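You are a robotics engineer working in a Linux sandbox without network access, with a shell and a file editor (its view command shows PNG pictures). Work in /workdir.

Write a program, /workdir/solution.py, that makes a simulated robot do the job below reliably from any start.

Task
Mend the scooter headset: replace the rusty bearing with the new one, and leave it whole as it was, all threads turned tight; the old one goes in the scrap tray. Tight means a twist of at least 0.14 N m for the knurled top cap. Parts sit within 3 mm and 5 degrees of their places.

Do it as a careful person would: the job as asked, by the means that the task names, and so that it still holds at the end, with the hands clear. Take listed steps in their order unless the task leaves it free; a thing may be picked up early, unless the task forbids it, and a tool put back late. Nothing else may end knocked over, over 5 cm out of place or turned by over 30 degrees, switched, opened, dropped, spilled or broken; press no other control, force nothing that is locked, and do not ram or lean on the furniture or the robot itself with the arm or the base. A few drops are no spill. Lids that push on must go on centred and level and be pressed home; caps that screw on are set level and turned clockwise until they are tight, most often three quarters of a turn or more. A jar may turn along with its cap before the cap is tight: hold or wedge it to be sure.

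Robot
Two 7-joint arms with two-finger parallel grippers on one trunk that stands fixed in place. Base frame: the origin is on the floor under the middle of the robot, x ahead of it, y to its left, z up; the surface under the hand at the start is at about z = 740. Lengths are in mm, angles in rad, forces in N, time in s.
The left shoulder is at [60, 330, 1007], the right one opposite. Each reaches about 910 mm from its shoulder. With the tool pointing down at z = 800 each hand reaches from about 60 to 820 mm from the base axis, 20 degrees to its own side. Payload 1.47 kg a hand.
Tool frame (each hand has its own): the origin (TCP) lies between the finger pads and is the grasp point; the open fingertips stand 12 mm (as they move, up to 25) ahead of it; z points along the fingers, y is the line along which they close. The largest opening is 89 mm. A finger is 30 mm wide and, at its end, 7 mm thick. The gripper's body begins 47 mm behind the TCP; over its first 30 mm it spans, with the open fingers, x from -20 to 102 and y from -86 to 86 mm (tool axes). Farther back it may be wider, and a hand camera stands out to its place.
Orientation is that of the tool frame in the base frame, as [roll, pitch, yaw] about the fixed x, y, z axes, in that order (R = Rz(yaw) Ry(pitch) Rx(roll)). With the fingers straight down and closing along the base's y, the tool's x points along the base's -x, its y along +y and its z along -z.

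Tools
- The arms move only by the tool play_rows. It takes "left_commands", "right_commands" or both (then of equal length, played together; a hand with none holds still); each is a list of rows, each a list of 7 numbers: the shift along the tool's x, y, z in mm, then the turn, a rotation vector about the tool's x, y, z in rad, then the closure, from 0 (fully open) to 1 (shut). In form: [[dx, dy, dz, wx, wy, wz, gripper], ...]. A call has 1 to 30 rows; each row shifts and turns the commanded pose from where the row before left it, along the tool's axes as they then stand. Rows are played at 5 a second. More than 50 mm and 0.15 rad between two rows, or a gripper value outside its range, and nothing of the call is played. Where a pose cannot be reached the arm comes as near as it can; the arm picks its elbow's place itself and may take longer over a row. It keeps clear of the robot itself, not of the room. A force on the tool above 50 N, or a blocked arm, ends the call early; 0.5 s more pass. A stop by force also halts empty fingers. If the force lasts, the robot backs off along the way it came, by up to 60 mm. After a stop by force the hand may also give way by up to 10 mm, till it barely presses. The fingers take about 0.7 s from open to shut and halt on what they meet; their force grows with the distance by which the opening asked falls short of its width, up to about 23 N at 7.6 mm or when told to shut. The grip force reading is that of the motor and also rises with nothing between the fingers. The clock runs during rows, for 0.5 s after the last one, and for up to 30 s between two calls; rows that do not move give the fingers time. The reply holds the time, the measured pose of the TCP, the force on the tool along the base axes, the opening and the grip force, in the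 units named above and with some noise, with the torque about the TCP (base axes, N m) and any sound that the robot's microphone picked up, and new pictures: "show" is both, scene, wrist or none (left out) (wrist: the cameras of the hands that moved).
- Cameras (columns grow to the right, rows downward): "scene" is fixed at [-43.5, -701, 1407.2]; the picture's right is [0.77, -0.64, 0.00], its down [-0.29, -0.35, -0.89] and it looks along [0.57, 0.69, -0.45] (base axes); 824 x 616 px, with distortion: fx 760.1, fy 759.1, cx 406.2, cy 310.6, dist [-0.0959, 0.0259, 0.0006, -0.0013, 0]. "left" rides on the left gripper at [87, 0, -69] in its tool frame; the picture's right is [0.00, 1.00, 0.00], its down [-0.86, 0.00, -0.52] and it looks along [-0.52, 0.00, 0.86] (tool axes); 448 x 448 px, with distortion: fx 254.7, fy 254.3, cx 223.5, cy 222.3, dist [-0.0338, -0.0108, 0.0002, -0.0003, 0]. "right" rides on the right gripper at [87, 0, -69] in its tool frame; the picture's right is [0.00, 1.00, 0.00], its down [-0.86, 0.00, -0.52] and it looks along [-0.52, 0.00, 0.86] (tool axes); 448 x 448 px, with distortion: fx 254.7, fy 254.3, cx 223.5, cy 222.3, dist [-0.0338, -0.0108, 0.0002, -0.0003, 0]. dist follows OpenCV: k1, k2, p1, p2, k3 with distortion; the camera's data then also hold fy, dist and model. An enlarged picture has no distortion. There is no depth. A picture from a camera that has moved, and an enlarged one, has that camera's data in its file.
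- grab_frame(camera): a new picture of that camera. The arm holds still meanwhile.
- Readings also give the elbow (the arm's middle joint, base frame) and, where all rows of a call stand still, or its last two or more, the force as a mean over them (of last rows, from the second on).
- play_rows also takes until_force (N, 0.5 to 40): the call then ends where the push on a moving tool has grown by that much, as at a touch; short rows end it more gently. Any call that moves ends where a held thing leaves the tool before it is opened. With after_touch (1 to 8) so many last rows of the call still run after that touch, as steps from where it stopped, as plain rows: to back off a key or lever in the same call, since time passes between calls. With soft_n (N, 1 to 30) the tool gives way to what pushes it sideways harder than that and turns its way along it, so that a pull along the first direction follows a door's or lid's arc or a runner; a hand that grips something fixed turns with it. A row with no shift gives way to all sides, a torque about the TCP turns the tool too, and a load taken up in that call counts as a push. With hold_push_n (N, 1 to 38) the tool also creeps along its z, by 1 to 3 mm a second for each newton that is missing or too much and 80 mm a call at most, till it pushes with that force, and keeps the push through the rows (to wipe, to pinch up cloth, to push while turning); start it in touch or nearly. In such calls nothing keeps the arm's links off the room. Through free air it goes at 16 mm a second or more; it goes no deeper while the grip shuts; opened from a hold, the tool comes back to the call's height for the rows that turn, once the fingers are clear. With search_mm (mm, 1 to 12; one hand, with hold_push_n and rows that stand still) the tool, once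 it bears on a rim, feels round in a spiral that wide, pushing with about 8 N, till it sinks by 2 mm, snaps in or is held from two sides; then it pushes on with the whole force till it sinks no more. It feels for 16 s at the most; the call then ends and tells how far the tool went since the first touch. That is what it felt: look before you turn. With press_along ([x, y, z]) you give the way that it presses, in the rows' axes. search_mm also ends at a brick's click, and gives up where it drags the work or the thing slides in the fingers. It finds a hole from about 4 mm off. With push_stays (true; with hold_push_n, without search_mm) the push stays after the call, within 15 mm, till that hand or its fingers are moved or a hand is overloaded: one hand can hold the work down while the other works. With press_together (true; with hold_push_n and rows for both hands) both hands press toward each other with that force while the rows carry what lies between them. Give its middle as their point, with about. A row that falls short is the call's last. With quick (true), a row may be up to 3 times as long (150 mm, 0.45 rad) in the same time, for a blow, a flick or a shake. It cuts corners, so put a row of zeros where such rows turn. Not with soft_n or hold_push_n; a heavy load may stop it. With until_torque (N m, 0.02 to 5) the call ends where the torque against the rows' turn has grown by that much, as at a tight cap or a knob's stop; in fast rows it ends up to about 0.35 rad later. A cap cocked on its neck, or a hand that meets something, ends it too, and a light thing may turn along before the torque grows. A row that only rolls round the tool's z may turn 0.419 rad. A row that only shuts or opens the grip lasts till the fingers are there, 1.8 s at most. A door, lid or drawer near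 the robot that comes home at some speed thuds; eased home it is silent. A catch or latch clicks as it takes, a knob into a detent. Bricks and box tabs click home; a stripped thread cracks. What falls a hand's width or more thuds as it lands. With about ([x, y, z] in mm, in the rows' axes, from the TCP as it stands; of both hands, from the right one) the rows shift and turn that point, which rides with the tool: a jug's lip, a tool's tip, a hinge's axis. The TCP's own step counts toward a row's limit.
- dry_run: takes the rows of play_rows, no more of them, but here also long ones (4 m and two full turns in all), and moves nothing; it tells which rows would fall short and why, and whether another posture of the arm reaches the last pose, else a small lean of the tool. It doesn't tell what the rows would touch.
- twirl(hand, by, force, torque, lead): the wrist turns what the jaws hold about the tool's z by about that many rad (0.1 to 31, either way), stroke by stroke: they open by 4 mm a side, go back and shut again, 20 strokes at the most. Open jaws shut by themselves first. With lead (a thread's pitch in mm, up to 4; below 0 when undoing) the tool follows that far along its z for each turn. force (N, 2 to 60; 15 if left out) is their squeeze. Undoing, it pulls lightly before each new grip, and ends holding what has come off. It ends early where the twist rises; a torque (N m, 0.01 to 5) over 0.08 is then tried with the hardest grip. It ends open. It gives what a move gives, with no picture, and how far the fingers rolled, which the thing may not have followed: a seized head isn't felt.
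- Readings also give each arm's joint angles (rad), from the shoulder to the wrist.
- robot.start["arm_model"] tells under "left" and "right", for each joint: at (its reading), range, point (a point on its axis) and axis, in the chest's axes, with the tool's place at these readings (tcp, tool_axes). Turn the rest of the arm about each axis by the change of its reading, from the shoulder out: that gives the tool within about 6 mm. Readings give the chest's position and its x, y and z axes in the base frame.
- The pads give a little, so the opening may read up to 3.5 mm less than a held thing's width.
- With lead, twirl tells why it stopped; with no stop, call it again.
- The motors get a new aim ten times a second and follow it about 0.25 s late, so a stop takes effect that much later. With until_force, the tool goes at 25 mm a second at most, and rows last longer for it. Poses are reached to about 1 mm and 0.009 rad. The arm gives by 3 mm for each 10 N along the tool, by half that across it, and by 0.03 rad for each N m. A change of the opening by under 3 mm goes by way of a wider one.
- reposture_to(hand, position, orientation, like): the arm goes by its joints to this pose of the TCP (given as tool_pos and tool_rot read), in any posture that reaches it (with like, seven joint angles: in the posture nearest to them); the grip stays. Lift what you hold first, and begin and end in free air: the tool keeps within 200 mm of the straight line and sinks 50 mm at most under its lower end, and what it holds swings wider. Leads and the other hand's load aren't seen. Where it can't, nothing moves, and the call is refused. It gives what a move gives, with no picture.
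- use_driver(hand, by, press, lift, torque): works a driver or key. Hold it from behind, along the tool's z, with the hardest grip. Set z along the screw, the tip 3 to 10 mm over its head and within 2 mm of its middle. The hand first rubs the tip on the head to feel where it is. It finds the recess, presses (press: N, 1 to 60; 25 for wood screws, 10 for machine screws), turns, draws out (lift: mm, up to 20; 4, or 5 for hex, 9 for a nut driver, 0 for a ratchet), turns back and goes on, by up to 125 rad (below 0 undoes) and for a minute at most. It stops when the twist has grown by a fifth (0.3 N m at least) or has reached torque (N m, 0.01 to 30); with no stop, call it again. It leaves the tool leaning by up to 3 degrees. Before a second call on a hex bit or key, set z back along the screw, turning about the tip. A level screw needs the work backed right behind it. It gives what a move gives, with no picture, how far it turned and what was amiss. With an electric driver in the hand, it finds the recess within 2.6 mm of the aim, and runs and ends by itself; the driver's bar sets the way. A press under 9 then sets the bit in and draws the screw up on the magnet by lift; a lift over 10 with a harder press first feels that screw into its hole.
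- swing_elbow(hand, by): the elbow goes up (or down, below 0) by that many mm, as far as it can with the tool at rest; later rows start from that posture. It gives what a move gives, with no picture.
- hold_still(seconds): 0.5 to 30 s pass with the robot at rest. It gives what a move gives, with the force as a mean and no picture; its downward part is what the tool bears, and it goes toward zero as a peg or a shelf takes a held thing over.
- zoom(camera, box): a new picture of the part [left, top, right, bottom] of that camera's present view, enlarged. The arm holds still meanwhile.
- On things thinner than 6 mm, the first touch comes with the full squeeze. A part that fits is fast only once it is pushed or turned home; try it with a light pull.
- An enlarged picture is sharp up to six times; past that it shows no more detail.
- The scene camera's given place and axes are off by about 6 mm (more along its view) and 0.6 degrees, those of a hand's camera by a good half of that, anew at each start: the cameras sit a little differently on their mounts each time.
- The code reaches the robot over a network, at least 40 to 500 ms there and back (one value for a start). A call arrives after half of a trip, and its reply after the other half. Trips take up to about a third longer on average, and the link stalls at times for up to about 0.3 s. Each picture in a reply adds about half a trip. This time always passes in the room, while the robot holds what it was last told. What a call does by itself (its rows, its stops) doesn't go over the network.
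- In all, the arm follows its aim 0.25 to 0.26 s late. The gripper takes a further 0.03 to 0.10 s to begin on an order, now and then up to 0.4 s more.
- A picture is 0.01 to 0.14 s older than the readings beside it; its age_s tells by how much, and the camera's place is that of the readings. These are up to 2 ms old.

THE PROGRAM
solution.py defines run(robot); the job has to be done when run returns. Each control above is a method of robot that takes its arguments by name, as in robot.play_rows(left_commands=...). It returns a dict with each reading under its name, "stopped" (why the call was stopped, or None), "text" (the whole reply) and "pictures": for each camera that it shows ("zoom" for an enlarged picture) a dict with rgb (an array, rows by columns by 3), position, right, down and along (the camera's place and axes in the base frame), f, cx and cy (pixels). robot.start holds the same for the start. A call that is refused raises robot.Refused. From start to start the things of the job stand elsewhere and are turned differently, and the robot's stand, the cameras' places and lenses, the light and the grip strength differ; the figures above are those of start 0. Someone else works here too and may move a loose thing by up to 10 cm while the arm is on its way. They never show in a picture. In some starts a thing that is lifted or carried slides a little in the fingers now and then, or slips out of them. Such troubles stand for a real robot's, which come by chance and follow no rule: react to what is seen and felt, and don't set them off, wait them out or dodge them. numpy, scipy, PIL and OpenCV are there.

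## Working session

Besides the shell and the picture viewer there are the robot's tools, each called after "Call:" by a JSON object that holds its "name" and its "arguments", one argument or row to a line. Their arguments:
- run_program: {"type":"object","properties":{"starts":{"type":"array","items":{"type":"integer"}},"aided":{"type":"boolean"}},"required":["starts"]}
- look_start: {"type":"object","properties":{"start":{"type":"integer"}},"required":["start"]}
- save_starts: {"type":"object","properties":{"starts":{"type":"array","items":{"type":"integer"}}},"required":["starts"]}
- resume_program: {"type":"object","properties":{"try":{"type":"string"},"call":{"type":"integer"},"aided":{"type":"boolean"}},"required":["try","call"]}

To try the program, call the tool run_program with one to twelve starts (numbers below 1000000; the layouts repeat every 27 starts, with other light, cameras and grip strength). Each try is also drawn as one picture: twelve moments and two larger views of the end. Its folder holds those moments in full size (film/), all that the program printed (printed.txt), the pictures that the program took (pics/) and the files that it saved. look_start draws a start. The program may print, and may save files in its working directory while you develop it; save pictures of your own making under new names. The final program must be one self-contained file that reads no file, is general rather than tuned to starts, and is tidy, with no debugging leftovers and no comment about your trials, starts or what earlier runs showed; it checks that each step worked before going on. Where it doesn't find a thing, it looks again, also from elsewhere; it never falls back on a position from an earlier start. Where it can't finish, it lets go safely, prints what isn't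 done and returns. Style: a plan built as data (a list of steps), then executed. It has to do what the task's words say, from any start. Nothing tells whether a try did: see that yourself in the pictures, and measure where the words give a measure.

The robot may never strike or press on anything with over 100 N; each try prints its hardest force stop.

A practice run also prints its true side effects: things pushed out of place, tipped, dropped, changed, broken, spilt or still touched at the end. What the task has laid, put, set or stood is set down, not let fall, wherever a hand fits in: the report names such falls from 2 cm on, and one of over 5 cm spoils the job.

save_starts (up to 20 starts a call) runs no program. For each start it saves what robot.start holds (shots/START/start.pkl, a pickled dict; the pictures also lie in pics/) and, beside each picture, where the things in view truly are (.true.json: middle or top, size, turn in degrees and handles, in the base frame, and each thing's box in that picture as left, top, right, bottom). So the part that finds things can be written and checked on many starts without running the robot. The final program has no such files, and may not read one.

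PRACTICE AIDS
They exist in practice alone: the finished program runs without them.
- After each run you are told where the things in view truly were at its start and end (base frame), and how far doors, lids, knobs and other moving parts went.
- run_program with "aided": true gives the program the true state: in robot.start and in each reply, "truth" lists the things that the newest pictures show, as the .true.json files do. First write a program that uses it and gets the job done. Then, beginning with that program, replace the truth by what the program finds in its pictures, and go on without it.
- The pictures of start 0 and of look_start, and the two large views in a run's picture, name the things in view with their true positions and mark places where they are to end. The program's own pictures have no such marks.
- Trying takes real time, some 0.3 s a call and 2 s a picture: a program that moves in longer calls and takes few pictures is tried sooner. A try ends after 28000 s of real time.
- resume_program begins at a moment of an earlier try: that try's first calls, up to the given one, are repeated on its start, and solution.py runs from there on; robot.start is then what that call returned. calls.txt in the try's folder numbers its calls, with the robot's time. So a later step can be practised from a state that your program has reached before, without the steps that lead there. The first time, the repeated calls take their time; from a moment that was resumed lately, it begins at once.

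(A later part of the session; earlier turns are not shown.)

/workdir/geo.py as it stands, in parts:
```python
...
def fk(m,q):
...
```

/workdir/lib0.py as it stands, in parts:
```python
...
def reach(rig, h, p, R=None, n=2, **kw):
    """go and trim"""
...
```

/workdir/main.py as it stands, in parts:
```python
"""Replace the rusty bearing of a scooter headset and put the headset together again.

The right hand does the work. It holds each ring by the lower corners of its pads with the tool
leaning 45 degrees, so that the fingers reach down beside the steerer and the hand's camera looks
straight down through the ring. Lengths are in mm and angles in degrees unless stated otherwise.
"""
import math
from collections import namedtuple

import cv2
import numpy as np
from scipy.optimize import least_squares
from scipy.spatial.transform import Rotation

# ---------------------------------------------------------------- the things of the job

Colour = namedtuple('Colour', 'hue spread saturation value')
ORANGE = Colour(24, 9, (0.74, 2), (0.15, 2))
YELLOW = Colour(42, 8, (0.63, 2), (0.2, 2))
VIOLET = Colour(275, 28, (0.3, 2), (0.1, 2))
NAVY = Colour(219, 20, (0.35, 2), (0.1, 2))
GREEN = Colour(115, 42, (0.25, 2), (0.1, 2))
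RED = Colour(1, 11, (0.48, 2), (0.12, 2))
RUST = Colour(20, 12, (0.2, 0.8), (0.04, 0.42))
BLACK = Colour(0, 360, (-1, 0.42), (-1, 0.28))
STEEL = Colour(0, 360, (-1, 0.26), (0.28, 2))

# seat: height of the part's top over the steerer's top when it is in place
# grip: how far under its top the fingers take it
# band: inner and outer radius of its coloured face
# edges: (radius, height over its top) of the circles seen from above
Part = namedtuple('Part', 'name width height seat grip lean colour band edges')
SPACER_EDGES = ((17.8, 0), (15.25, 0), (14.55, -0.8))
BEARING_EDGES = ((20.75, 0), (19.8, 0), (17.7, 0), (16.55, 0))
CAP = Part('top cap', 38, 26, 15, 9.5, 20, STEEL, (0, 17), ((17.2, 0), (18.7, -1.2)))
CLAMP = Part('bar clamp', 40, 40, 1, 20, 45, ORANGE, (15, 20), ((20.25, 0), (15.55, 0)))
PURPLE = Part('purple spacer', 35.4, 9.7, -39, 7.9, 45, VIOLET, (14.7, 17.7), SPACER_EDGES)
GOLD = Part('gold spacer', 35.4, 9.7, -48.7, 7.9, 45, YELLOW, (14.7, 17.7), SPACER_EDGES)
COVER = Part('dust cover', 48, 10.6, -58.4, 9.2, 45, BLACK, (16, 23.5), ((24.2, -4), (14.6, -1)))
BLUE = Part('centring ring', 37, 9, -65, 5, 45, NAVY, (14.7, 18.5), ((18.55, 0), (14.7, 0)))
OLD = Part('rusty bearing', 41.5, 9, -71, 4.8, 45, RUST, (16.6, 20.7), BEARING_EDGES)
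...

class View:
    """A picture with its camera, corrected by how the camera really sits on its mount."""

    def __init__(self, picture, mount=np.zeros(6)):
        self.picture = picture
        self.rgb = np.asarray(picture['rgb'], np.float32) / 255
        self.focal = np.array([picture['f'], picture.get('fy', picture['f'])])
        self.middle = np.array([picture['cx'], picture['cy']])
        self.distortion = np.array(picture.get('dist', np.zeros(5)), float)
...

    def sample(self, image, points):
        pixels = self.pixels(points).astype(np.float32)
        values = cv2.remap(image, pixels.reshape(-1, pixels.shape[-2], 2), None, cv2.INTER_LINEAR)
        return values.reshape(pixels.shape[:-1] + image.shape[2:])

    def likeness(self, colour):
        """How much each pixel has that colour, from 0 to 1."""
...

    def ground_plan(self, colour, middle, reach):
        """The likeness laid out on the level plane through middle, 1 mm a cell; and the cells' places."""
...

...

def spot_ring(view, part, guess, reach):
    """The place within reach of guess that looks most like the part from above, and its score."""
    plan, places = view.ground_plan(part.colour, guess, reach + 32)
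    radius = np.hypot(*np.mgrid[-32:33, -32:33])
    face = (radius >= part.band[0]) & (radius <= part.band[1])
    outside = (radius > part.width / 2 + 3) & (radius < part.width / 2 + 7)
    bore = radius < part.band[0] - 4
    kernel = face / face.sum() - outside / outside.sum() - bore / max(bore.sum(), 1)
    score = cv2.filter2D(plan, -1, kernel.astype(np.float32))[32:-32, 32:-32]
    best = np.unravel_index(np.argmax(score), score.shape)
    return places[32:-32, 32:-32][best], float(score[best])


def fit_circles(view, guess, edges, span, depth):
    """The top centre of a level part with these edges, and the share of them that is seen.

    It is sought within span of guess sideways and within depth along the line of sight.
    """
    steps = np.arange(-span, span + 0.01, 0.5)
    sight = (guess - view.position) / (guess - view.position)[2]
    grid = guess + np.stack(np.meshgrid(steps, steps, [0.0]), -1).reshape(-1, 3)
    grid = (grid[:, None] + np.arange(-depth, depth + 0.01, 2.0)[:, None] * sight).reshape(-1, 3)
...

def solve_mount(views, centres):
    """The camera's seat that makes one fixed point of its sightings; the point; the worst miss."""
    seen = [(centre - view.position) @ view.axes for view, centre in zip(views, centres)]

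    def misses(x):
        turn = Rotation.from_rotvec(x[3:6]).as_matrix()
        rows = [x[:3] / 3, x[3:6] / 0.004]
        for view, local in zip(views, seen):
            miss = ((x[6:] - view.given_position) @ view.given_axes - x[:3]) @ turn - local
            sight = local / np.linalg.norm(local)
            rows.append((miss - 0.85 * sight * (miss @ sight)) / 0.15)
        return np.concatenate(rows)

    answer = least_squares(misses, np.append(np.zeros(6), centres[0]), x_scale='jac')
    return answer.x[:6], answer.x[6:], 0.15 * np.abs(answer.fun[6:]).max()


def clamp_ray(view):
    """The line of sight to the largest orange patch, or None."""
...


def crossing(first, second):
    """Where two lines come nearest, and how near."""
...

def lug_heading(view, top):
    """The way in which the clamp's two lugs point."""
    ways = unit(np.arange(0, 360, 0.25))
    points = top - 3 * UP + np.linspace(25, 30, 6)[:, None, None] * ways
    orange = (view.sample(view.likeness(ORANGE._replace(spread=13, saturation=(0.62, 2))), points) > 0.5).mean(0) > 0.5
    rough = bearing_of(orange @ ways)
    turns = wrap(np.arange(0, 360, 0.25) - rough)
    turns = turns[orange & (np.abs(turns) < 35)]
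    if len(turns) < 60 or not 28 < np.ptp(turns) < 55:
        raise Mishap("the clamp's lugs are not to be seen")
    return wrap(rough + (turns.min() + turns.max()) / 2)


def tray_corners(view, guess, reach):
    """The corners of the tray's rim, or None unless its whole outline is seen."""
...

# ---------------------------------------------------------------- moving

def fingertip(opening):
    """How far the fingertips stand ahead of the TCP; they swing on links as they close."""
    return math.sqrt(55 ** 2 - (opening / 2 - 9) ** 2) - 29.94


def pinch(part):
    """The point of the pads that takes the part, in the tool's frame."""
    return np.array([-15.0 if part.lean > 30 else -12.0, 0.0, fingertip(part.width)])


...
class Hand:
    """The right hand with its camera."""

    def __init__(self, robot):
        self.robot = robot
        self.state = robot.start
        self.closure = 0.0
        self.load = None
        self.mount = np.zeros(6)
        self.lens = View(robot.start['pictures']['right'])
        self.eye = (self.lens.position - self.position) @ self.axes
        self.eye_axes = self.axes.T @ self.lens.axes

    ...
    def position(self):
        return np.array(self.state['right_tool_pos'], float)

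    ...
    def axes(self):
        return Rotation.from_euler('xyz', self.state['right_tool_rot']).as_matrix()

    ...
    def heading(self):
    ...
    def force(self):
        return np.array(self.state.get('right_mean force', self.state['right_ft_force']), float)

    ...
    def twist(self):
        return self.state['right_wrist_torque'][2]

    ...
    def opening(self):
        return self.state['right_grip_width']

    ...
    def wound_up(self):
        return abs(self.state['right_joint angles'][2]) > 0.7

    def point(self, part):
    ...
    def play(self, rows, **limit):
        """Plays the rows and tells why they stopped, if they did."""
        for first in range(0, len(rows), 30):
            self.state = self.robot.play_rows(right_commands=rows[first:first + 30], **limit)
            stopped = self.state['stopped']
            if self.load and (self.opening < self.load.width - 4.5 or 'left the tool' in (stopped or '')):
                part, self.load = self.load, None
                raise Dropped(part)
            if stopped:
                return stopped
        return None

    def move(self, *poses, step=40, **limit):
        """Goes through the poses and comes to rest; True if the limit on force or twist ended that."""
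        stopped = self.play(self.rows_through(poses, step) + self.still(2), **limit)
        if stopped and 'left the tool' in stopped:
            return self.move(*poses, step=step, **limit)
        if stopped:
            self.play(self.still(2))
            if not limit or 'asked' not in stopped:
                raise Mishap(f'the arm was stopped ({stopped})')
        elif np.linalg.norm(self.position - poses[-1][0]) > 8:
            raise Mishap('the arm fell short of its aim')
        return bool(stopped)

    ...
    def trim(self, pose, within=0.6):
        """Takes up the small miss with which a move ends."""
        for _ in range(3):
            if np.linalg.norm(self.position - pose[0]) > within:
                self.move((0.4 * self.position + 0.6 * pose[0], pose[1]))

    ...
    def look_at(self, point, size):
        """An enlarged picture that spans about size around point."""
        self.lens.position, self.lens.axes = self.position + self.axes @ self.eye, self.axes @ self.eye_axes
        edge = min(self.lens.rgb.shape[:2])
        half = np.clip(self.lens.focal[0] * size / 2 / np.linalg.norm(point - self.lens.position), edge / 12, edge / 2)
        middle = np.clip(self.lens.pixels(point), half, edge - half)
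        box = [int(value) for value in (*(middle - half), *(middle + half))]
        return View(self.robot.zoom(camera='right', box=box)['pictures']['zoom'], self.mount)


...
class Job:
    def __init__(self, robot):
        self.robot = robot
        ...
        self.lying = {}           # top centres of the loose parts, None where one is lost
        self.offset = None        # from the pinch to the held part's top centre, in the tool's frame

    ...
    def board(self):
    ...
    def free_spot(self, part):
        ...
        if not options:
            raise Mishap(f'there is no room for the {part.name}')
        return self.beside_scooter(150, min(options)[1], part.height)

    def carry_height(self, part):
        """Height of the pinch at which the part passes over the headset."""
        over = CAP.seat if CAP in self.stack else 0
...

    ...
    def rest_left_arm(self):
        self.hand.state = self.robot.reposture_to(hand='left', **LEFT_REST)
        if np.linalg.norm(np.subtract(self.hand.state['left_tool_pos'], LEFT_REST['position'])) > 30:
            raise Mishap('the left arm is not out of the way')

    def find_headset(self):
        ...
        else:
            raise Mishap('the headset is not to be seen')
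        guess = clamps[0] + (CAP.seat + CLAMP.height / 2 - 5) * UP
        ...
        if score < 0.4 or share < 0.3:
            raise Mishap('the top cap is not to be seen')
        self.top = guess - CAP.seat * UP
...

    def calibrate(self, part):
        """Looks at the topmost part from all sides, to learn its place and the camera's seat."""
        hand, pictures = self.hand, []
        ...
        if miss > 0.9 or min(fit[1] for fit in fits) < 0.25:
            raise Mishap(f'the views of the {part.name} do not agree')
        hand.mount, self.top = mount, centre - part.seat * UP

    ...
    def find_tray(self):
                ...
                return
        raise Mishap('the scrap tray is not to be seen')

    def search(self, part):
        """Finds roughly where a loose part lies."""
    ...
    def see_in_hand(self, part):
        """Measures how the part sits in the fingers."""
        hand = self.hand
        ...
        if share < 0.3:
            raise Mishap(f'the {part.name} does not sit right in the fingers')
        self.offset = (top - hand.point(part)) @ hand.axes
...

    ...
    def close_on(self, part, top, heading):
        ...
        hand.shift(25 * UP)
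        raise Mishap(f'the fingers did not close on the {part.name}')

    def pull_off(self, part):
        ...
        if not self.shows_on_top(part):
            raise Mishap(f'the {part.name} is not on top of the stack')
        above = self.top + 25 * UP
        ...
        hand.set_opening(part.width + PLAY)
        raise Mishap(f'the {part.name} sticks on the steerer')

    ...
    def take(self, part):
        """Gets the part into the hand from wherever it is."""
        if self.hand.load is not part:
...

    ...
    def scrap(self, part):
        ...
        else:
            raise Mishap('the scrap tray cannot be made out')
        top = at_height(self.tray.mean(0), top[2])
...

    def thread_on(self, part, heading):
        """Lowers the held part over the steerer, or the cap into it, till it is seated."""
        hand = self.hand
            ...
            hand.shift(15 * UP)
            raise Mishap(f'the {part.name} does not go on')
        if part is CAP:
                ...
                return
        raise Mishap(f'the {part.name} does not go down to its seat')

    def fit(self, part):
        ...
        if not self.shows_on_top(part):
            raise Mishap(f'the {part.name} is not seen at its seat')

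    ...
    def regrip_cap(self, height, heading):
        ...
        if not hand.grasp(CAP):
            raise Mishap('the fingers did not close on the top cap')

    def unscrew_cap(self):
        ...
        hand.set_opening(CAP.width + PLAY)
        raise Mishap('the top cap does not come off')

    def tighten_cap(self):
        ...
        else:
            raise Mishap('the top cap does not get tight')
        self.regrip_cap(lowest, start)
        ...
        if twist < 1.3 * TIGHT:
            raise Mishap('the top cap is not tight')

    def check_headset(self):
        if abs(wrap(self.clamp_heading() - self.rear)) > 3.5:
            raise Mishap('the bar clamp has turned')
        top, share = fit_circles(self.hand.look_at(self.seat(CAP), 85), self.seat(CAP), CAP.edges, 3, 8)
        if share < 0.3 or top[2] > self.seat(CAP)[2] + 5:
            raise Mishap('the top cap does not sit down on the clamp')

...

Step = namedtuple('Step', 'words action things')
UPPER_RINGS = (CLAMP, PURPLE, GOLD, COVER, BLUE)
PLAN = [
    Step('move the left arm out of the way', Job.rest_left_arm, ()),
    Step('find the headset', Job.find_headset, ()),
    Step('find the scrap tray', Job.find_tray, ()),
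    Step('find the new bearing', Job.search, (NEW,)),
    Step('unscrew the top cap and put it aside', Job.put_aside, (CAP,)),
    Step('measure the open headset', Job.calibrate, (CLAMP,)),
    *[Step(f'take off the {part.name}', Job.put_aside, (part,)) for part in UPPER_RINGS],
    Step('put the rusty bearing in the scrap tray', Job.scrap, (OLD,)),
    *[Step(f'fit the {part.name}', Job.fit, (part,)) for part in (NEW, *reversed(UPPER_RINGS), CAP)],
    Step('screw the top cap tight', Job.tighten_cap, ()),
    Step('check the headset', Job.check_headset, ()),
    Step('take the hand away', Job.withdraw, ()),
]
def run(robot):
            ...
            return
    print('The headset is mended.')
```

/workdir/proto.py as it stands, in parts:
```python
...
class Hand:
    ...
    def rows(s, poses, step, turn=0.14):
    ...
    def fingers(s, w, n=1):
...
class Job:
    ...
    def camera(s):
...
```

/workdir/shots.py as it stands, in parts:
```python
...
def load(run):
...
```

```bash
cd /workdir; python3 - <<'EOF'
import re,glob,numpy as np,math
from ik import *
Q=[]
for f in glob.glob('/workdir/runs/015_*/log.txt'):
    for l in open(f):
        m=re.search(r' q(\[[^]]*\])',l)
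        if m and int(l.split()[0])>3: Q.append(eval(m.group(1)))
Q=np.array(Q)[::5]; Q=Q[np.abs(Q[:,2])<0.3]
S=np.array([60,-330,1007.])
for L2 in (350,375,400):
    out=[]
    for q in Q:
        t,A,P,X=fk(M,q); t=t+[0,0,1007] if t[2]<600 else t
        w=t-247*A[:,2]; d=w-S; r=np.linalg.norm(d)
        el=math.asin(d[2]/r)+math.acos(np.clip((298**2+r*r-L2**2)/(2*298*r),-1,1))
        e=S+298*(math.cos(el)*np.r_[d[:2]/np.hypot(*d[:2]),0]+[0,0,math.sin(el)])
        f=(w-e)/np.linalg.norm(w-e)
        out.append((math.degrees(math.acos(f@A[:,2])),math.degrees(q[5]),np.linalg.norm(e-(P[3]+[0,0,1007])),r,q[3]))
    out=np.array(out); print(L2,'elbow err',np.percentile(out[:,2],[50,95]).round())
    for lo in (-30,-10,10,25,40,60,80):
        m=(out[:,1]>lo)&(out[:,1]<lo+18)
        if m.any(): print('  J6',lo,m.sum(),np.percentile(out[m,0],[5,50,95]).round())
for lo in (2.8,2.7,2.5,1.0):
    m=(out[:,4]>lo-0.1)&(out[:,4]<lo+0.1); print(lo,np.percentile(out[m,3],[0,50,100]).round() if m.any() else None)
EOF
```

```text
350 elbow err [1045. 1119.]
  J6 10 13 [29. 35. 43.]
  J6 25 35 [33. 40. 50.]
  J6 40 105 [52. 66. 74.]
  J6 60 250 [ 74.  83. 109.]
  J6 80 64 [101. 108. 109.]
375 elbow err [1028. 1107.]
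  J6 10 13 [28. 35. 42.]
  J6 25 35 [34. 40. 50.]
  J6 40 105 [53. 66. 72.]
  J6 60 250 [73. 80. 97.]
  J6 80 64 [ 99. 108. 109.]
400 elbow err [1016. 1045.]
  J6 10 13 [28. 36. 42.]
  J6 25 35 [34. 41. 50.]
  J6 40 105 [54. 66. 71.]
  J6 60 250 [73. 79. 92.]
  J6 80 64 [ 97.  99. 103.]
2.8 [265. 277. 291.]
2.7 [265. 289. 318.]
2.5 [322. 364. 396.]
1.0 [682. 689. 693.]
```

```bash
cd /workdir; python3 - <<'EOF'
s=open('main.py').read()
def cut(a,b): 
    i=s.index(a); j=s.index(b,i); return s[i:j]
view_class=cut('class View:','def spot_ring(')
fit_circles=cut('def fit_circles(','def solve_mount(')
rest_see=cut('def solve_mount(','# ---------------------------------------------------------------- moving')
head='''"""Replace the rusty bearing of a scooter headset and put the headset together again.

The right hand does the work. It holds each ring by the lower corners of its pads with the tool
leaning 45 degrees, so that the fingers reach down beside the steerer and the hand's camera looks
straight down through the ring. A part that has fallen or been moved is sought, stood upright and
taken again. Lengths are in mm and angles in degrees unless stated otherwise.
"""
import math
from collections import namedtuple
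from functools import lru_cache
from itertools import product

import cv2
import numpy as np
from scipy.optimize import least_squares, minimize
from scipy.spatial.transform import Rotation

# ---------------------------------------------------------------- ways to hold things

# corner: where on the fingertips' edge (tool x) the part is pinched
# play: how much wider than the part the fingers open
Hold = namedtuple('Hold', 'width lean corner play')


def corner_hold(width, lean, play=18):
    """A hold with the lowest corners of the pads."""
    return Hold(width, lean, -15 * max(-1, min(1, lean / 25)), play)


# ---------------------------------------------------------------- the things of the job

Colour = namedtuple('Colour', 'hue spread saturation value')
ORANGE = Colour(24, 9, (0.74, 2), (0.15, 2))
ANY_ORANGE = Colour(24, 13, (0.64, 2), (0.15, 2))
YELLOW = Colour(42, 8, (0.63, 2), (0.2, 2))
VIOLET = Colour(275, 28, (0.3, 2), (0.1, 2))
NAVY = Colour(219, 20, (0.35, 2), (0.1, 2))
GREEN = Colour(115, 42, (0.25, 2), (0.1, 2))
RED = Colour(1, 11, (0.48, 2), (0.12, 2))
RUST = Colour(20, 12, (0.2, 0.8), (0.04, 0.42))
BLACK = Colour(0, 360, (-1, 0.42), (-1, 0.28))
STEEL = Colour(0, 360, (-1, 0.26), (0.2, 2))

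# body: height of the piece that is held (the cap's stem comes under it)
# seat: height of the part's top over the steerer's top when it is in place
# grip: how far under its top the fingers take it
# band: inner and outer radius of its coloured face
# edges: (radius, height over its top) of the circles seen from above
# underside: (radii, half width, contrast) of a circle that shows only when it is upside down
Part = namedtuple('Part', 'name hold height body seat grip colour band edges underside', defaults=(None,))
RING = corner_hold(35.4, 45)
SPACER_EDGES = ((17.8, 0), (15.25, 0), (14.55, -0.8))
BEARING_EDGES = ((20.75, 0), (19.8, 0), (17.7, 0), (16.55, 0))
CAP = Part('top cap', corner_hold(38, 20), 26, 14, 15, 9.5, STEEL, (0, 17), ((17.2, 0), (18.7, -1.2)),
           ((4.5,), 2.5, 0.2))
CLAMP = Part('bar clamp', corner_hold(40, 45), 40, 40, 1, 20, ORANGE, (15, 20), ((20.25, 0), (15.55, 0)))
PURPLE = Part('purple spacer', RING, 9.7, 9.7, -39, 7.9, VIOLET, (14.7, 17.7), SPACER_EDGES)
GOLD = Part('gold spacer', RING, 9.7, 9.7, -48.7, 7.9, YELLOW, (14.7, 17.7), SPACER_EDGES)
COVER = Part('dust cover', corner_hold(48, 45), 10.6, 10.6, -58.4, 9.2, BLACK, (16, 23.5), ((24.2, -4), (14.6, -1)),
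             ((18.6, 19, 19.4, 19.8), 0.5, 0.07))
BLUE = Part('centring ring', corner_hold(37, 45), 9, 9, -65, 5, NAVY, (14.7, 18.5), ((18.55, 0), (14.7, 0)),
            ((16.4, 16.8, 17.2), 0.4, 0.035))
OLD = Part('rusty bearing', corner_hold(41.5, 45), 9, 9, -71, 4.8, RUST, (16.6, 20.7), BEARING_EDGES)
NEW = Part('new bearing', corner_hold(41.5, 45), 9, 9, -71, 5.3, GREEN, (17.7, 19.8), BEARING_EDGES)
STEERER_EDGES = ((5.6, -1), (13.05, -1), (14.3, -2.3))
STEERER_WIDTH = 28.4
LUGS = 13                         # the clamp's lugs stand out this far
THREAD_PITCH = 1.0
TIGHT = 0.14                      # N m

# Places near the scooter are given to its side (toward the robot), to its rear and over the board.
BOARD_DROP = 305                  # the board lies this far under the steerer's top
BOARD_SIDES, BOARD_ENDS, BOARD_THICK = (-85, 235), (-350, 510), 12
STAND = 10                        # height of the new bearing's stand
TRAY_SIZE, TRAY_RIM, TRAY_FLOOR = (100, 130), 25, 4
ROW = 150                         # parts are laid out this far to the side
# Blocks: their spans to the side, to the rear and in height, and a radius that is added all round.
SCOOTER = [((0, 0), (0, 0), (0, 240), 26), ((0, 0), (-35, 35), (0, 112), 24), ((-38, 38), (-50, 50), (0, 30), 0),
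           *[((-16, 16), (back, back + 25), (165 - 1.4 * back - 45, 225 - 1.4 * back), 0) for back in (10, 35, 60)],
           *[((-50, 50), (back, back + 50), (34 + 0.176 * back, 70 + 0.176 * back), 0) for back in range(68, 360, 50)],
           ((-38, 38), (365, 490), (0, 140), 0), ((-22, 22), (350, 490), (0, 182), 0)]
# The hand stays near the board: the leaflet stands behind it and a wall beyond its front end.
OUT_OF_BOUNDS = [((-900, -200), (-900, 900), (-50, 300), 0), ((-900, 900), (-900, -505), (-50, 900), 0)]

# ---------------------------------------------------------------- the robot

SHOULDER = np.array([60.0, -330.0, 1007.0])
UPPER_ARM, FOREARM = 298, 385
WRIST_BACK = 247                  # from the TCP back to the wrist
EASY_POSTURE = [0.5, 0.1, 0.0, 1.7, 0.8, 1.25, -1.55]
LEFT_REST = dict(position=[261, 220, 1384], orientation=[math.pi, 0, math.pi],
                 like=[0.5, -0.1, 0, 0.7, 0, 2.54, -2.64])
LOOKOUTS = ((400, -150, 1200), (510, -140, 1180), (400, 0, 1200), (480, -300, 1200))
OPEN = 89
STROKE = 120                      # turn of the cap with one grip
LEANS = (-30, -15, 0, 20, 45, 60, 70)
LEAN_LIMITS = (-45, 70)           # what the board allows when a part is laid down
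TOPPLE = 115                      # turned this far, an upside-down part falls the right way up

UP = np.array([0.0, 0.0, 1.0])


class Mishap(Exception):
    """A step did not go as meant; it may be tried again."""


def unit(heading):
    angle = np.radians(heading)
    return np.stack([np.cos(angle), np.sin(angle), 0 * angle], -1)


def bearing_of(vector):
    return math.degrees(math.atan2(vector[1], vector[0]))


def angle_between(a, b):
    return math.degrees(math.acos(np.clip(a @ b / np.linalg.norm(a) / np.linalg.norm(b), -1, 1)))


def wrap(angle):
    return (angle + 180) % 360 - 180


def in_wrist_range(heading):
    """The same heading within the one turn that the wrist can go through."""
    return wrap(heading - 35) + 35


def at_height(point, z):
    return np.array([point[0], point[1], z], float)


def apart(a, b):
    return math.hypot(a[0] - b[0], a[1] - b[1])


def attitude(heading, tilt, spin=0):
    """The axes of a thing that is spun about its own axis and then tilted toward heading."""
    return Rotation.from_euler('ZYZ', [heading, tilt, spin], degrees=True).as_matrix()


AROUND = unit(np.arange(0, 360, 5.0))


# ---------------------------------------------------------------- seeing

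# How a loose part lies: the middle of its body, its own upward axis, the way of the clamp's lugs,
# and whether that is known well enough to take it straight to the headset.
Rest = namedtuple('Rest', 'middle axis lugs sure', defaults=(UP, None, False))


'''
view_class=view_class.replace('''    def sample(self''','''    def in_line(self, point, z):
        """The place at height z that is seen where point is."""
        return self.position + (point - self.position) * (z - self.position[2]) / (point[2] - self.position[2])

    def sample(self''')
see='''def spots(view, part, guess, reach):
    """(score, place) for the places within reach of guess that look like the part, the best first."""
    colour, radius = part.colour, np.hypot(*np.mgrid[-40:41, -40:41])
    if part is CAP:
        wood = np.median(cv2.cvtColor(view.rgb, cv2.COLOR_RGB2HSV)[..., 1])
        colour = colour._replace(saturation=(-1, 0.82 * wood))
    inner, margin = (0, 10) if part in (CAP, CLAMP) else (part.band[0], 3)
    face = (radius >= inner) & (radius <= part.band[1])
    outside = np.abs(radius - part.hold.width / 2 - margin - 2) < 2
    bore = radius < inner - 4
    kernel = face / face.sum() - outside / outside.sum() - bore / max(bore.sum(), 1)
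    plan, places = view.ground_plan(colour, guess, reach + 40)
    score, places = cv2.filter2D(plan, -1, kernel.astype(np.float32))[40:-40, 40:-40], places[40:-40, 40:-40]
    found = []
    while score.max() > (0.55 if part is CAP else 0.3):
        best = np.unravel_index(np.argmax(score), score.shape)
        found.append((float(score[best]), places[best]))
        score[np.linalg.norm(places - places[best], axis=-1) < 35] = 0
    return found


'''
rests='''def ring_of(radius, *heights):
    return np.vstack([radius * AROUND[::3] + height * UP for height in heights])


# The clamp in its own frame (x along the lugs) as convex pieces: corners, shade, place in depth.
UNKNOWN, PAINT, BOLT = range(3)
CLAMP_PIECES = [(ring_of(20.25, -20, 20), PAINT, (0, 0, 0)),
                (np.array(list(product((19, 32), (-9.7, 9.7), (-20, 20)))), PAINT, (26, 0, 0)),
                *[(ring_of(15, z), UNKNOWN, (0, 0, z)) for z in (-20, 20)],
                *[(ring_of(4.3, -10, -14)[:, [0, 2, 1]] + (26, 0, z), BOLT, (26, -12, 0)) for z in (-10, 10)],
                *[(ring_of(2.4, 10)[:, [0, 2, 1]] + (26, 0, z), BOLT, (26, 10, 0)) for z in (-10, 10)]]
# The ways in which it can lie: tilt, spin and the height of its middle.
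CLAMP_RESTS = ((0, 0, 20), (180, 0, 20), (90, 70, 20), (90, -70, 20), (90, 0, 32), (90, 180, 20))


def clamp_rest(view, guess, ground):
    """How the clamp lies near guess, by its outline and its bolts; or None."""
    scale = 2 * np.linalg.norm(guess - view.position) / view.focal[0]
    dark = BLACK._replace(saturation=(-1, 0.62), value=(-1, 0.55 * np.median(view.rgb.max(-1))))
    paint, bolts = (cv2.resize(view.likeness(colour), None, fx=scale, fy=scale, interpolation=cv2.INTER_AREA)
                    for colour in (ANY_ORANGE, dark))

    def misfit(values, tilt, spin, height):
        middle, axes = at_height(values, ground + height), attitude(values[2], tilt, spin)
        eye, drawing = (view.position - middle) @ axes, np.zeros(paint.shape, np.uint8)
        for corners, shade, _ in sorted(CLAMP_PIECES, key=lambda piece: -np.linalg.norm(eye - piece[2])):
            pixels = (view.pixels(middle + corners @ axes.T) * scale * 8).astype(np.int32)
            cv2.fillConvexPoly(drawing, cv2.convexHull(pixels), shade, shift=3)
        gain = (2 * paint[drawing == PAINT] - 1).sum() + 4 * (bolts[drawing == BOLT] - 0.3).sum()
        return -gain / max(paint.sum(), 2500)

    fits = []
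    for way in CLAMP_RESTS:
        starts = [at_height(guess - 3 * attitude(heading, *way[:2])[:, 0], heading) for heading in range(0, 360, 15)]
        for start in sorted(starts, key=lambda values: misfit(values, *way))[:4]:
            search = dict(initial_simplex=np.vstack([start, start + np.diag([3, 3, 8])]), xatol=0.3, fatol=0.01)
            fit = minimize(misfit, start, way, method='Nelder-Mead', options=search)
            fits.append((fit.fun, tuple(fit.x), way))
    miss, values, (tilt, spin, height) = min(fits)
    axes = attitude(values[2], tilt, spin)
    return Rest(at_height(values, ground + height), axes[:, 2], axes[:, 0]) if miss < -0.45 else None


def cap_rest(view, guess, ground):
    """How the cap lies near guess, by the rims of its head: level, keeled over or on its rim; or None."""
    sight = view.position - guess
    shades = cv2.GaussianBlur(np.sqrt(view.rgb), (0, 0), 0.3 * view.focal[0] / np.linalg.norm(sight))
    grid = np.array([[(x, y, 0.0)] for x, y in product(range(-12, 13), repeat=2)])

    def fit(heading, tilt, height):
        middles, axes = view.in_line(guess, ground + height) + grid, attitude(heading, tilt)
        ways, axis = AROUND[::2] @ axes.T, axes[:, 2]
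        near = math.copysign(CAP.body / 2, sight @ axis) * axis
        shown = ways @ sight > 0
        rims = np.vstack([near + 18.6 * ways, 18.6 * ways[shown] - near])
        across = np.cross(np.cross(axis, np.vstack([ways, ways[shown]])), sight)
        across *= 0.7 / np.linalg.norm(across, axis=1, keepdims=True)
        inner, outer = (view.sample(shades, middles + rims + sign * across) for sign in (-1, 1))
        score = (np.minimum(np.linalg.norm(outer - inner, axis=-1) / 0.08, 1) - 0.35).sum(-1) / len(ways)
        return score.max(), Rest(middles[np.argmax(score), 0], axis)

    score, rest = max(fit(0, 0, 19), fit(0, 0, 7), key=lambda result: result[0])
    if score < 0.82:
        tumbled = [fit(heading, *way) for heading in range(0, 360, 10) for way in ((41, 17.7), (90, 19))]
        score, rest = max((score, rest), *tumbled, key=lambda result: result[0])
    if abs(rest.axis[2]) < 0.1:
        ends = view.sample(view.rgb, rest.middle + np.array([[[-13], [13]]]) * rest.axis).max(-1)[0]
        rest = rest._replace(axis=rest.axis * (1 if ends[0] < ends[1] else -1))
    return rest if score > 0.5 else None


def upside_down(view, part, top, lugs):
    if part is CLAMP:
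        heads = np.array(list(product((23.5, 25, 27, 28.5), (11.5, 12.3, 13.1), (-10,))))
        right, left = (view.sample(view.rgb, (top + heads * (1, side, 1) @ attitude(bearing_of(lugs), 0).T)[None])
                       for side in (-1, 1))
        return (left @ (1, 0, -0.8)).mean() < (right @ (1, 0, -0.8)).mean()
    if part.underside is None:
        return False
    radii, half, contrast = part.underside
    return np.median(view.contrast(top, np.array(radii), half), axis=-1).max() > contrast


def make_out(view, part, guess, ground):
    """How the part rests on the ground near guess, or None if it is not there."""
    found = spots(view, part, view.in_line(guess, ground + min(part.height, 28)), 30)
    if not found:
        return None
    rough, lugs = found[0][1], None
    if part in (CAP, CLAMP):
        rest = (cap_rest if part is CAP else clamp_rest)(view, rough, ground)
        if rest is None or abs(rest.axis[2]) < 0.9:
            return rest
        rough, lugs = view.in_line(rest.middle + part.body / 2 * UP, ground + part.height), rest.lugs
    top, share = fit_circles(view, rough, part.edges, 3, 14)
    if share < 0.25:
        top = rough
    if upside_down(view, part, top, lugs):
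        return Rest(view.in_line(top, ground + part.body) - part.body / 2 * UP, -UP, lugs)
    raised = part.height < 20 and share > 0.4 and top[2] > ground + part.height + 0.6 * STAND
    level = ground + part.height + (STAND if raised else 0)
    sure = share > 0.4 and abs(top[2] - level) < 5 and (part is not CLAMP or angle_between(view.position - top, UP) < 15)
    return Rest(view.in_line(top, level) - part.body / 2 * UP, UP, lugs, sure)


'''
rest_see=rest_see.replace("view.likeness(ORANGE._replace(spread=13, saturation=(0.62, 2)))","view.likeness(ANY_ORANGE)")
open('v3a.py','w').write(head+view_class+see+fit_circles+rest_see+rests)
EOF
cat > t11.py <<'EOF'
import pickle,glob,sys,time,collections
from v3a import *
from shots import load
F=pickle.load(open('falls.pkl','rb'))
P={'top':CAP,'bar':CLAMP,'purple':PURPLE,'gold':GOLD,'dust':COVER,'centring':BLUE,'rusty':OLD,'new':NEW}
ok=collections.Counter()
def check(name,v,p,t):
    c=np.array(t['centre']); g=740 if c[2]<753 else 752; tilt=t.get('tilt',0)
    r=make_out(v,p,at_height(c+(5,-4,0),g+10),g)
    if r is None: print(name,p.name,tilt,'NONE'); return
    m=r.middle+(6*r.lugs if p is CLAMP else -6*r.axis if p is CAP else 0); a=angle_between(r.axis,UP)
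    if abs(a-tilt)>3 or np.linalg.norm(m-c)>2.5 or (tilt<3 and not r.sure): print(name,p.name,'tilt',tilt,round(a),np.round(m-c,1),r.sure)
    else: ok[p.name]+=1
for f in F:
    t=f['truth']
    if t and t['centre'][2]>700: check(f['run'],View(f['close']['pic'],f['close']['mount']),P[f['key']],t)
N={'top':'top cap','bar':'clamp','purple':'purple','gold':'gold','dust':'dust','centring':'centring','new':'new bearing'}
for d in sorted(glob.glob('runs/015_*')):
    for s in load(d[5:]):
        if s['tag'].startswith('locate:') and s['truth'] and s['pic'].get('dist') is None:
            k=s['tag'][7:].split('<')[0]; t=[x for x in s['truth'] if N[k] in x['name']]
            v=View(s['pic'],s['mount'])
            if t and np.abs(v.pixels(np.array(t[0]['centre']))-v.rgb.shape[0]/2).max()<100: check(d[5:],v,P[k],t[0])
print(ok)
EOF
time python3 t11.py
```

```text
start2 new bearing tilt 16 0 [-0.9 -0.4 -5.5] True
start4 rusty bearing 25 NONE
start6 rusty bearing tilt 18 0 [-1.4 -0.4  4.5] True
start7 new bearing tilt 0 0 [-0.7  2.4  0.5] True
start10 gold spacer tilt 180 0 [-0.1 -0.9 -0.1] True
start12 new bearing tilt 16 0 [-0.1  0.1 -5.5] True
start20 rusty bearing 17 NONE
start21 rusty bearing tilt 16 0 [-0.5 -0.4 -5.5] False
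start21 new bearing 49 NONE
start26 top cap tilt 41 41 [-6.7 -5.1  1.2] False
start26 gold spacer tilt 0 0 [ 0.1 -2.6 -0.1] True
start26 dust cover tilt 0 0 [-0.1 -2.6  0.3] True
start26 centring ring tilt 0 0 [ 0.1 -2.5  0.5] True
start26 rusty bearing 180 NONE
015_start0 purple spacer tilt 0 0 [-1.4  0.9 -0.1] False
Counter({'purple spacer': 21, 'dust cover': 21, 'centring ring': 21, 'bar clamp': 20, 'new bearing': 19, 'gold spacer': 18, 'top cap': 17, 'rusty bearing': 5})
real	0m27.423s
user	0m24.439s
sys	0m3.759s
```

```bash
cd /workdir; cat > v3b.py <<'EOF'
# ---------------------------------------------------------------- moving

def fingertip(opening):
    """How far the fingertips stand ahead of the TCP; they swing on links as they close."""
    return math.sqrt(55 ** 2 - (opening / 2 - 9) ** 2) - 29.94


def pinch(hold):
    """The point of the pads that takes the part, in the tool's frame."""
    return np.array([hold.corner, 0.0, fingertip(hold.width)])


class Place(namedtuple('Place', 'hold point heading')):
    """Where the hand is: the pinch of a hold at a point, with the fingers leaning toward heading."""

    @property
    def axes(self):
        (c, s), (cl, sl) = ((math.cos(a), math.sin(a)) for a in np.radians([self.heading, self.hold.lean]))
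        return np.array([[c * cl, s, c * sl], [s * cl, -c, s * sl], [sl, 0, -cl]])

    @property
    def pose(self):
        axes = self.axes
        return self.point - axes @ pinch(self.hold), axes

    def moved(self, by):
        return self._replace(point=self.point + by)

    def at_height(self, z):
        return self._replace(point=at_height(self.point, z))


def path(places, step):
    """The places after the first with more between them, at most step and 8 degrees apart."""
    found = []
    for a, b in zip(places, places[1:]):
        shift, turn, lean = b.point - a.point, b.heading - a.heading, b.hold.lean - a.hold.lean
        count = max(1, math.ceil(max(np.linalg.norm(shift) / step, math.hypot(turn, lean) / 7.9)))
        found += [Place(b.hold._replace(lean=a.hold.lean + lean * share), a.point + shift * share, a.heading + turn * share)
                  for share in np.linspace(0, 1, count + 1)[1:]]
    return found


@lru_cache
def hand_outline(opening):
    """Balls (x, y, z, radius) in the tool's frame: the fingers, the body, the camera and the wrist."""
    half, tip = opening / 2, fingertip(opening)
    finger = [*[(x, half + 3.5, tip - 4, 4.5) for x in (-11, 0, 11)], *[(x, half + 5, tip - 20, 8) for x in (-7, 7)]]
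    body = [(0, half + 13, -25, 17), (0, 0.6 * half + 38, -52, 20), (0, 35, -88, 32)]
    middle = [(88, 0, -72, 20), (55, 0, -92, 20), (0, 0, -125, 43), (0, 0, -185, 45), (0, 0, -WRIST_BACK, 58)]
    return np.array([(x, side * y, z, r) for x, y, z, r in finger + body for side in (-1, 1)] + middle)


FINGER_BALLS = 10


def wrist_and_elbow(place):
    """Where the wrist is, and about where the elbow is when it is up."""
    position, axes = place.pose
    wrist = position - WRIST_BACK * axes[:, 2]
    span = np.linalg.norm(wrist - SHOULDER)
    bend = math.acos(np.clip((UPPER_ARM ** 2 + span ** 2 - FOREARM ** 2) / (2 * UPPER_ARM * span), -1, 1))
    rise = math.asin((wrist - SHOULDER)[2] / span) + bend
    return wrist, SHOULDER + UPPER_ARM * (math.cos(rise) * unit(bearing_of(wrist - SHOULDER)) + math.sin(rise) * UP)


def arm_outline(place):
    """Balls (x, y, z, radius) in the base frame that cover the open hand and the forearm."""
    position, axes = place.pose
    balls = hand_outline(round(min(place.hold.width + place.hold.play, OPEN)))
    wrist, elbow = wrist_and_elbow(place)
    return np.vstack([np.column_stack([position + balls[:, :3] @ axes.T, balls[:, 3]]),
                      *[[*(wrist + share * (elbow - wrist)), 55] for share in (0.25, 0.5, 0.75)]])


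def strain(place):
    """A cost for how near the arm comes to its limits there."""
    wrist, elbow = wrist_and_elbow(place)
    span, skew = np.linalg.norm(wrist - SHOULDER), place.heading - bearing_of(wrist - SHOULDER)
    bend = angle_between(wrist - elbow, place.axes[:, 2])
    return (2 * max(0, 290 - span) + 3 * max(0, span - 670) + 2 * max(0, 30 - bend) + 2 * max(0, bend - 115)
            + 3 * max(0, abs(skew) - 135))


class Hand:
    """The right hand with its camera."""

    def __init__(self, robot):
        self.robot = robot
        self.state = robot.start
        self.closure = 0.0
        self.load = None          # the part in the fingers
        self.load_width = 0
        self.hold = RING          # how it is held
        self.lost = None          # the part that has just slipped
        self.mount = np.zeros(6)
        self.lens = View(robot.start['pictures']['right'])
        self.eye = (self.lens.position - self.position) @ self.axes
        self.eye_axes = self.axes.T @ self.lens.axes

    @property
    def position(self):
        return np.array(self.state['right_tool_pos'], float)

    @property
    def axes(self):
        return Rotation.from_euler('xyz', self.state['right_tool_rot']).as_matrix()

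    @property
    def heading(self):
        return in_wrist_range(bearing_of(self.axes[:, 1]) + 90)

    @property
    def force(self):
        return np.array(self.state.get('right_mean force', self.state['right_ft_force']), float)

    @property
    def twist(self):
        return self.state['right_wrist_torque'][2]

    @property
    def opening(self):
        return self.state['right_grip_width']

    @property
    def wound_up(self):
        joints = self.state['right_joint angles']
        return abs(joints[2]) > 0.7 or abs(joints[4]) > 2.1 or joints[5] < -0.3

    def point(self, hold):
        return self.position + self.axes @ pinch(hold)

    def place(self, hold):
        ahead = self.axes[:, 2]
        lean = math.degrees(math.atan2(ahead @ unit(self.heading), -ahead[2]))
        return Place(hold._replace(lean=lean), self.point(hold), self.heading)

    def rows_to(self, poses):
        rows, (position, axes) = [], (self.position, self.axes)
        for next_position, next_axes in poses:
            turn = Rotation.from_matrix(axes.T @ next_axes).as_rotvec()
            count = 1 if len(poses) > 1 and np.linalg.norm(turn) < 0.149 else math.ceil(np.linalg.norm(turn) / 0.149 + 1e-9)
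            for i in range(count):
                now = axes @ Rotation.from_rotvec(turn * i / count).as_matrix()
                rows.append([*((next_position - position) @ now / count).tolist(), *(turn / count).tolist(), self.closure])
            position, axes = next_position, next_axes
        return rows

    def still(self, count):
        return [[0, 0, 0, 0, 0, 0, self.closure]] * count

    def play(self, rows, **limit):
        """Plays the rows and tells why they stopped, if they did."""
        for first in range(0, len(rows), 30):
            self.state = self.robot.play_rows(right_commands=rows[first:first + 30], **limit)
            stopped = self.state['stopped']
            if self.load and (self.opening < self.load_width - 3.5 or 'left the tool' in (stopped or '')):
                self.lost, self.load = self.load, None
                raise Mishap(f'the {self.lost.name} slipped in the fingers')
            if stopped:
                return stopped
        return None

    def follow(self, poses, **limit):
        """Goes through the poses and comes to rest; True if the limit on force or twist ended that."""
        stopped = self.play(self.rows_to(poses) + self.still(2), **limit)
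        if stopped and 'left the tool' in stopped:
            nearest = np.argmin([np.linalg.norm(position - self.position) + 200 * np.linalg.norm(axes - self.axes)
                                 for position, axes in poses])
            return self.follow(poses[nearest:], **limit)
        if stopped:
            self.play(self.still(2))
            if not limit or 'asked' not in stopped:
                raise Mishap(f'the arm was stopped ({stopped})')
        elif np.linalg.norm(self.position - poses[-1][0]) > 8:
            raise Mishap('the arm fell short of its aim')
        return bool(stopped)

    def move(self, *places, step=40, **limit):
        return self.follow([place.pose for place in path([self.place(places[0].hold), *places], step)], **limit)

    def shift(self, by, step=40, **limit):
        shares = np.linspace(0, 1, math.ceil(np.linalg.norm(by) / step + 1e-9) + 1)[1:]
        return self.follow([(self.position + share * by, self.axes) for share in shares], **limit)

    def can_move(self, *places):
        """Whether the arm gets through the places."""
        way = path([self.place(places[0].hold), *places], 40)
        way = way[::-math.ceil(len(way) / 28)][::-1]
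        rows, (position, axes) = [], (self.position, self.axes)
        for next_position, next_axes in (place.pose for place in way):
            turn = Rotation.from_matrix(axes.T @ next_axes).as_rotvec()
            rows.append([*((next_position - position) @ axes).tolist(), *turn.tolist(), self.closure])
            position, axes = next_position, next_axes
        return 'fall short' not in self.robot.dry_run(right_commands=rows)['text']

    def trim(self, place, within=0.6):
        """Takes up the small miss with which a move ends."""
        for _ in range(3):
            miss = place.point - self.point(place.hold)
            if np.linalg.norm(miss) > within:
                self.move(place.moved(-0.4 * miss))

    def set_opening(self, opening):
        self.load = None
        closure = float(np.clip(1 - opening / OPEN, 0, 1))
        if closure != self.closure:
            self.closure = closure
            self.play(self.still(3))

    def open_for(self, hold):
        self.set_opening(hold.width + hold.play)

    def grasp(self, part, hold, slack=0):
        """Shuts the fingers; True if they halt at the width of the hold."""
        self.set_opening(0)
        if -3.5 - slack < self.opening - hold.width < 2 + slack:
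            self.load, self.hold, self.load_width = part, hold, self.opening
        return self.load is part

    def unwind(self, place):
        """Goes to the place by the joints, ending in an easy posture."""
        position, axes = place.pose
        orientation = Rotation.from_matrix(axes).as_euler('xyz')
        self.state = self.robot.reposture_to(hand='right', position=position.tolist(),
                                             orientation=orientation.tolist(), like=EASY_POSTURE)
        self.play(self.still(2))

    def look(self):
        return View(self.robot.grab_frame(camera='right')['pictures']['right'], self.mount)

    def look_at(self, point, size):
        """An enlarged picture that spans about size around point."""
        self.lens.position, self.lens.axes = self.position + self.axes @ self.eye, self.axes @ self.eye_axes
        edge = min(self.lens.rgb.shape[:2])
        half = np.clip(self.lens.focal[0] * size / 2 / np.linalg.norm(point - self.lens.position), edge / 12, edge / 2)
        middle = np.clip(self.lens.pixels(point), half, edge - half)
        box = [int(value) for value in (*(middle - half), *(middle + half))]
        return View(self.robot.zoom(camera='right', box=box)['pictures']['zoom'], self.mount)


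# ---------------------------------------------------------------- the bench

class Bench:
    """What is known of the things on the board."""

    def __init__(self, top):
        self.top = top            # middle of the steerer's top
        self.rear = -90           # heading from the headset to the rear wheel, and of the clamp's lugs
        self.tray = None          # corners of its rim
        self.stand = None         # where the new bearing stood
        self.stack = [OLD, BLUE, COVER, GOLD, PURPLE, CLAMP, CAP]
        self.lying = {}           # the Rest of each loose part

    @property
    def board(self):
        return self.top[2] - BOARD_DROP

    @property
    def front(self):
        return in_wrist_range(self.rear + 180)

    @property
    def frame(self):
        return np.array([unit(self.rear - 90), unit(self.rear), UP])

    def spot(self, side, back, height=0):
        return at_height(self.top, self.board) + np.array([side, back, height]) @ self.frame

    def local(self, points):
        return (points - at_height(self.top, self.board)) @ self.frame.T

    def seat(self, part):
        return self.top + part.seat * UP

    def carry_height(self, part):
        """Height of the pinch at which the part passes over the headset."""
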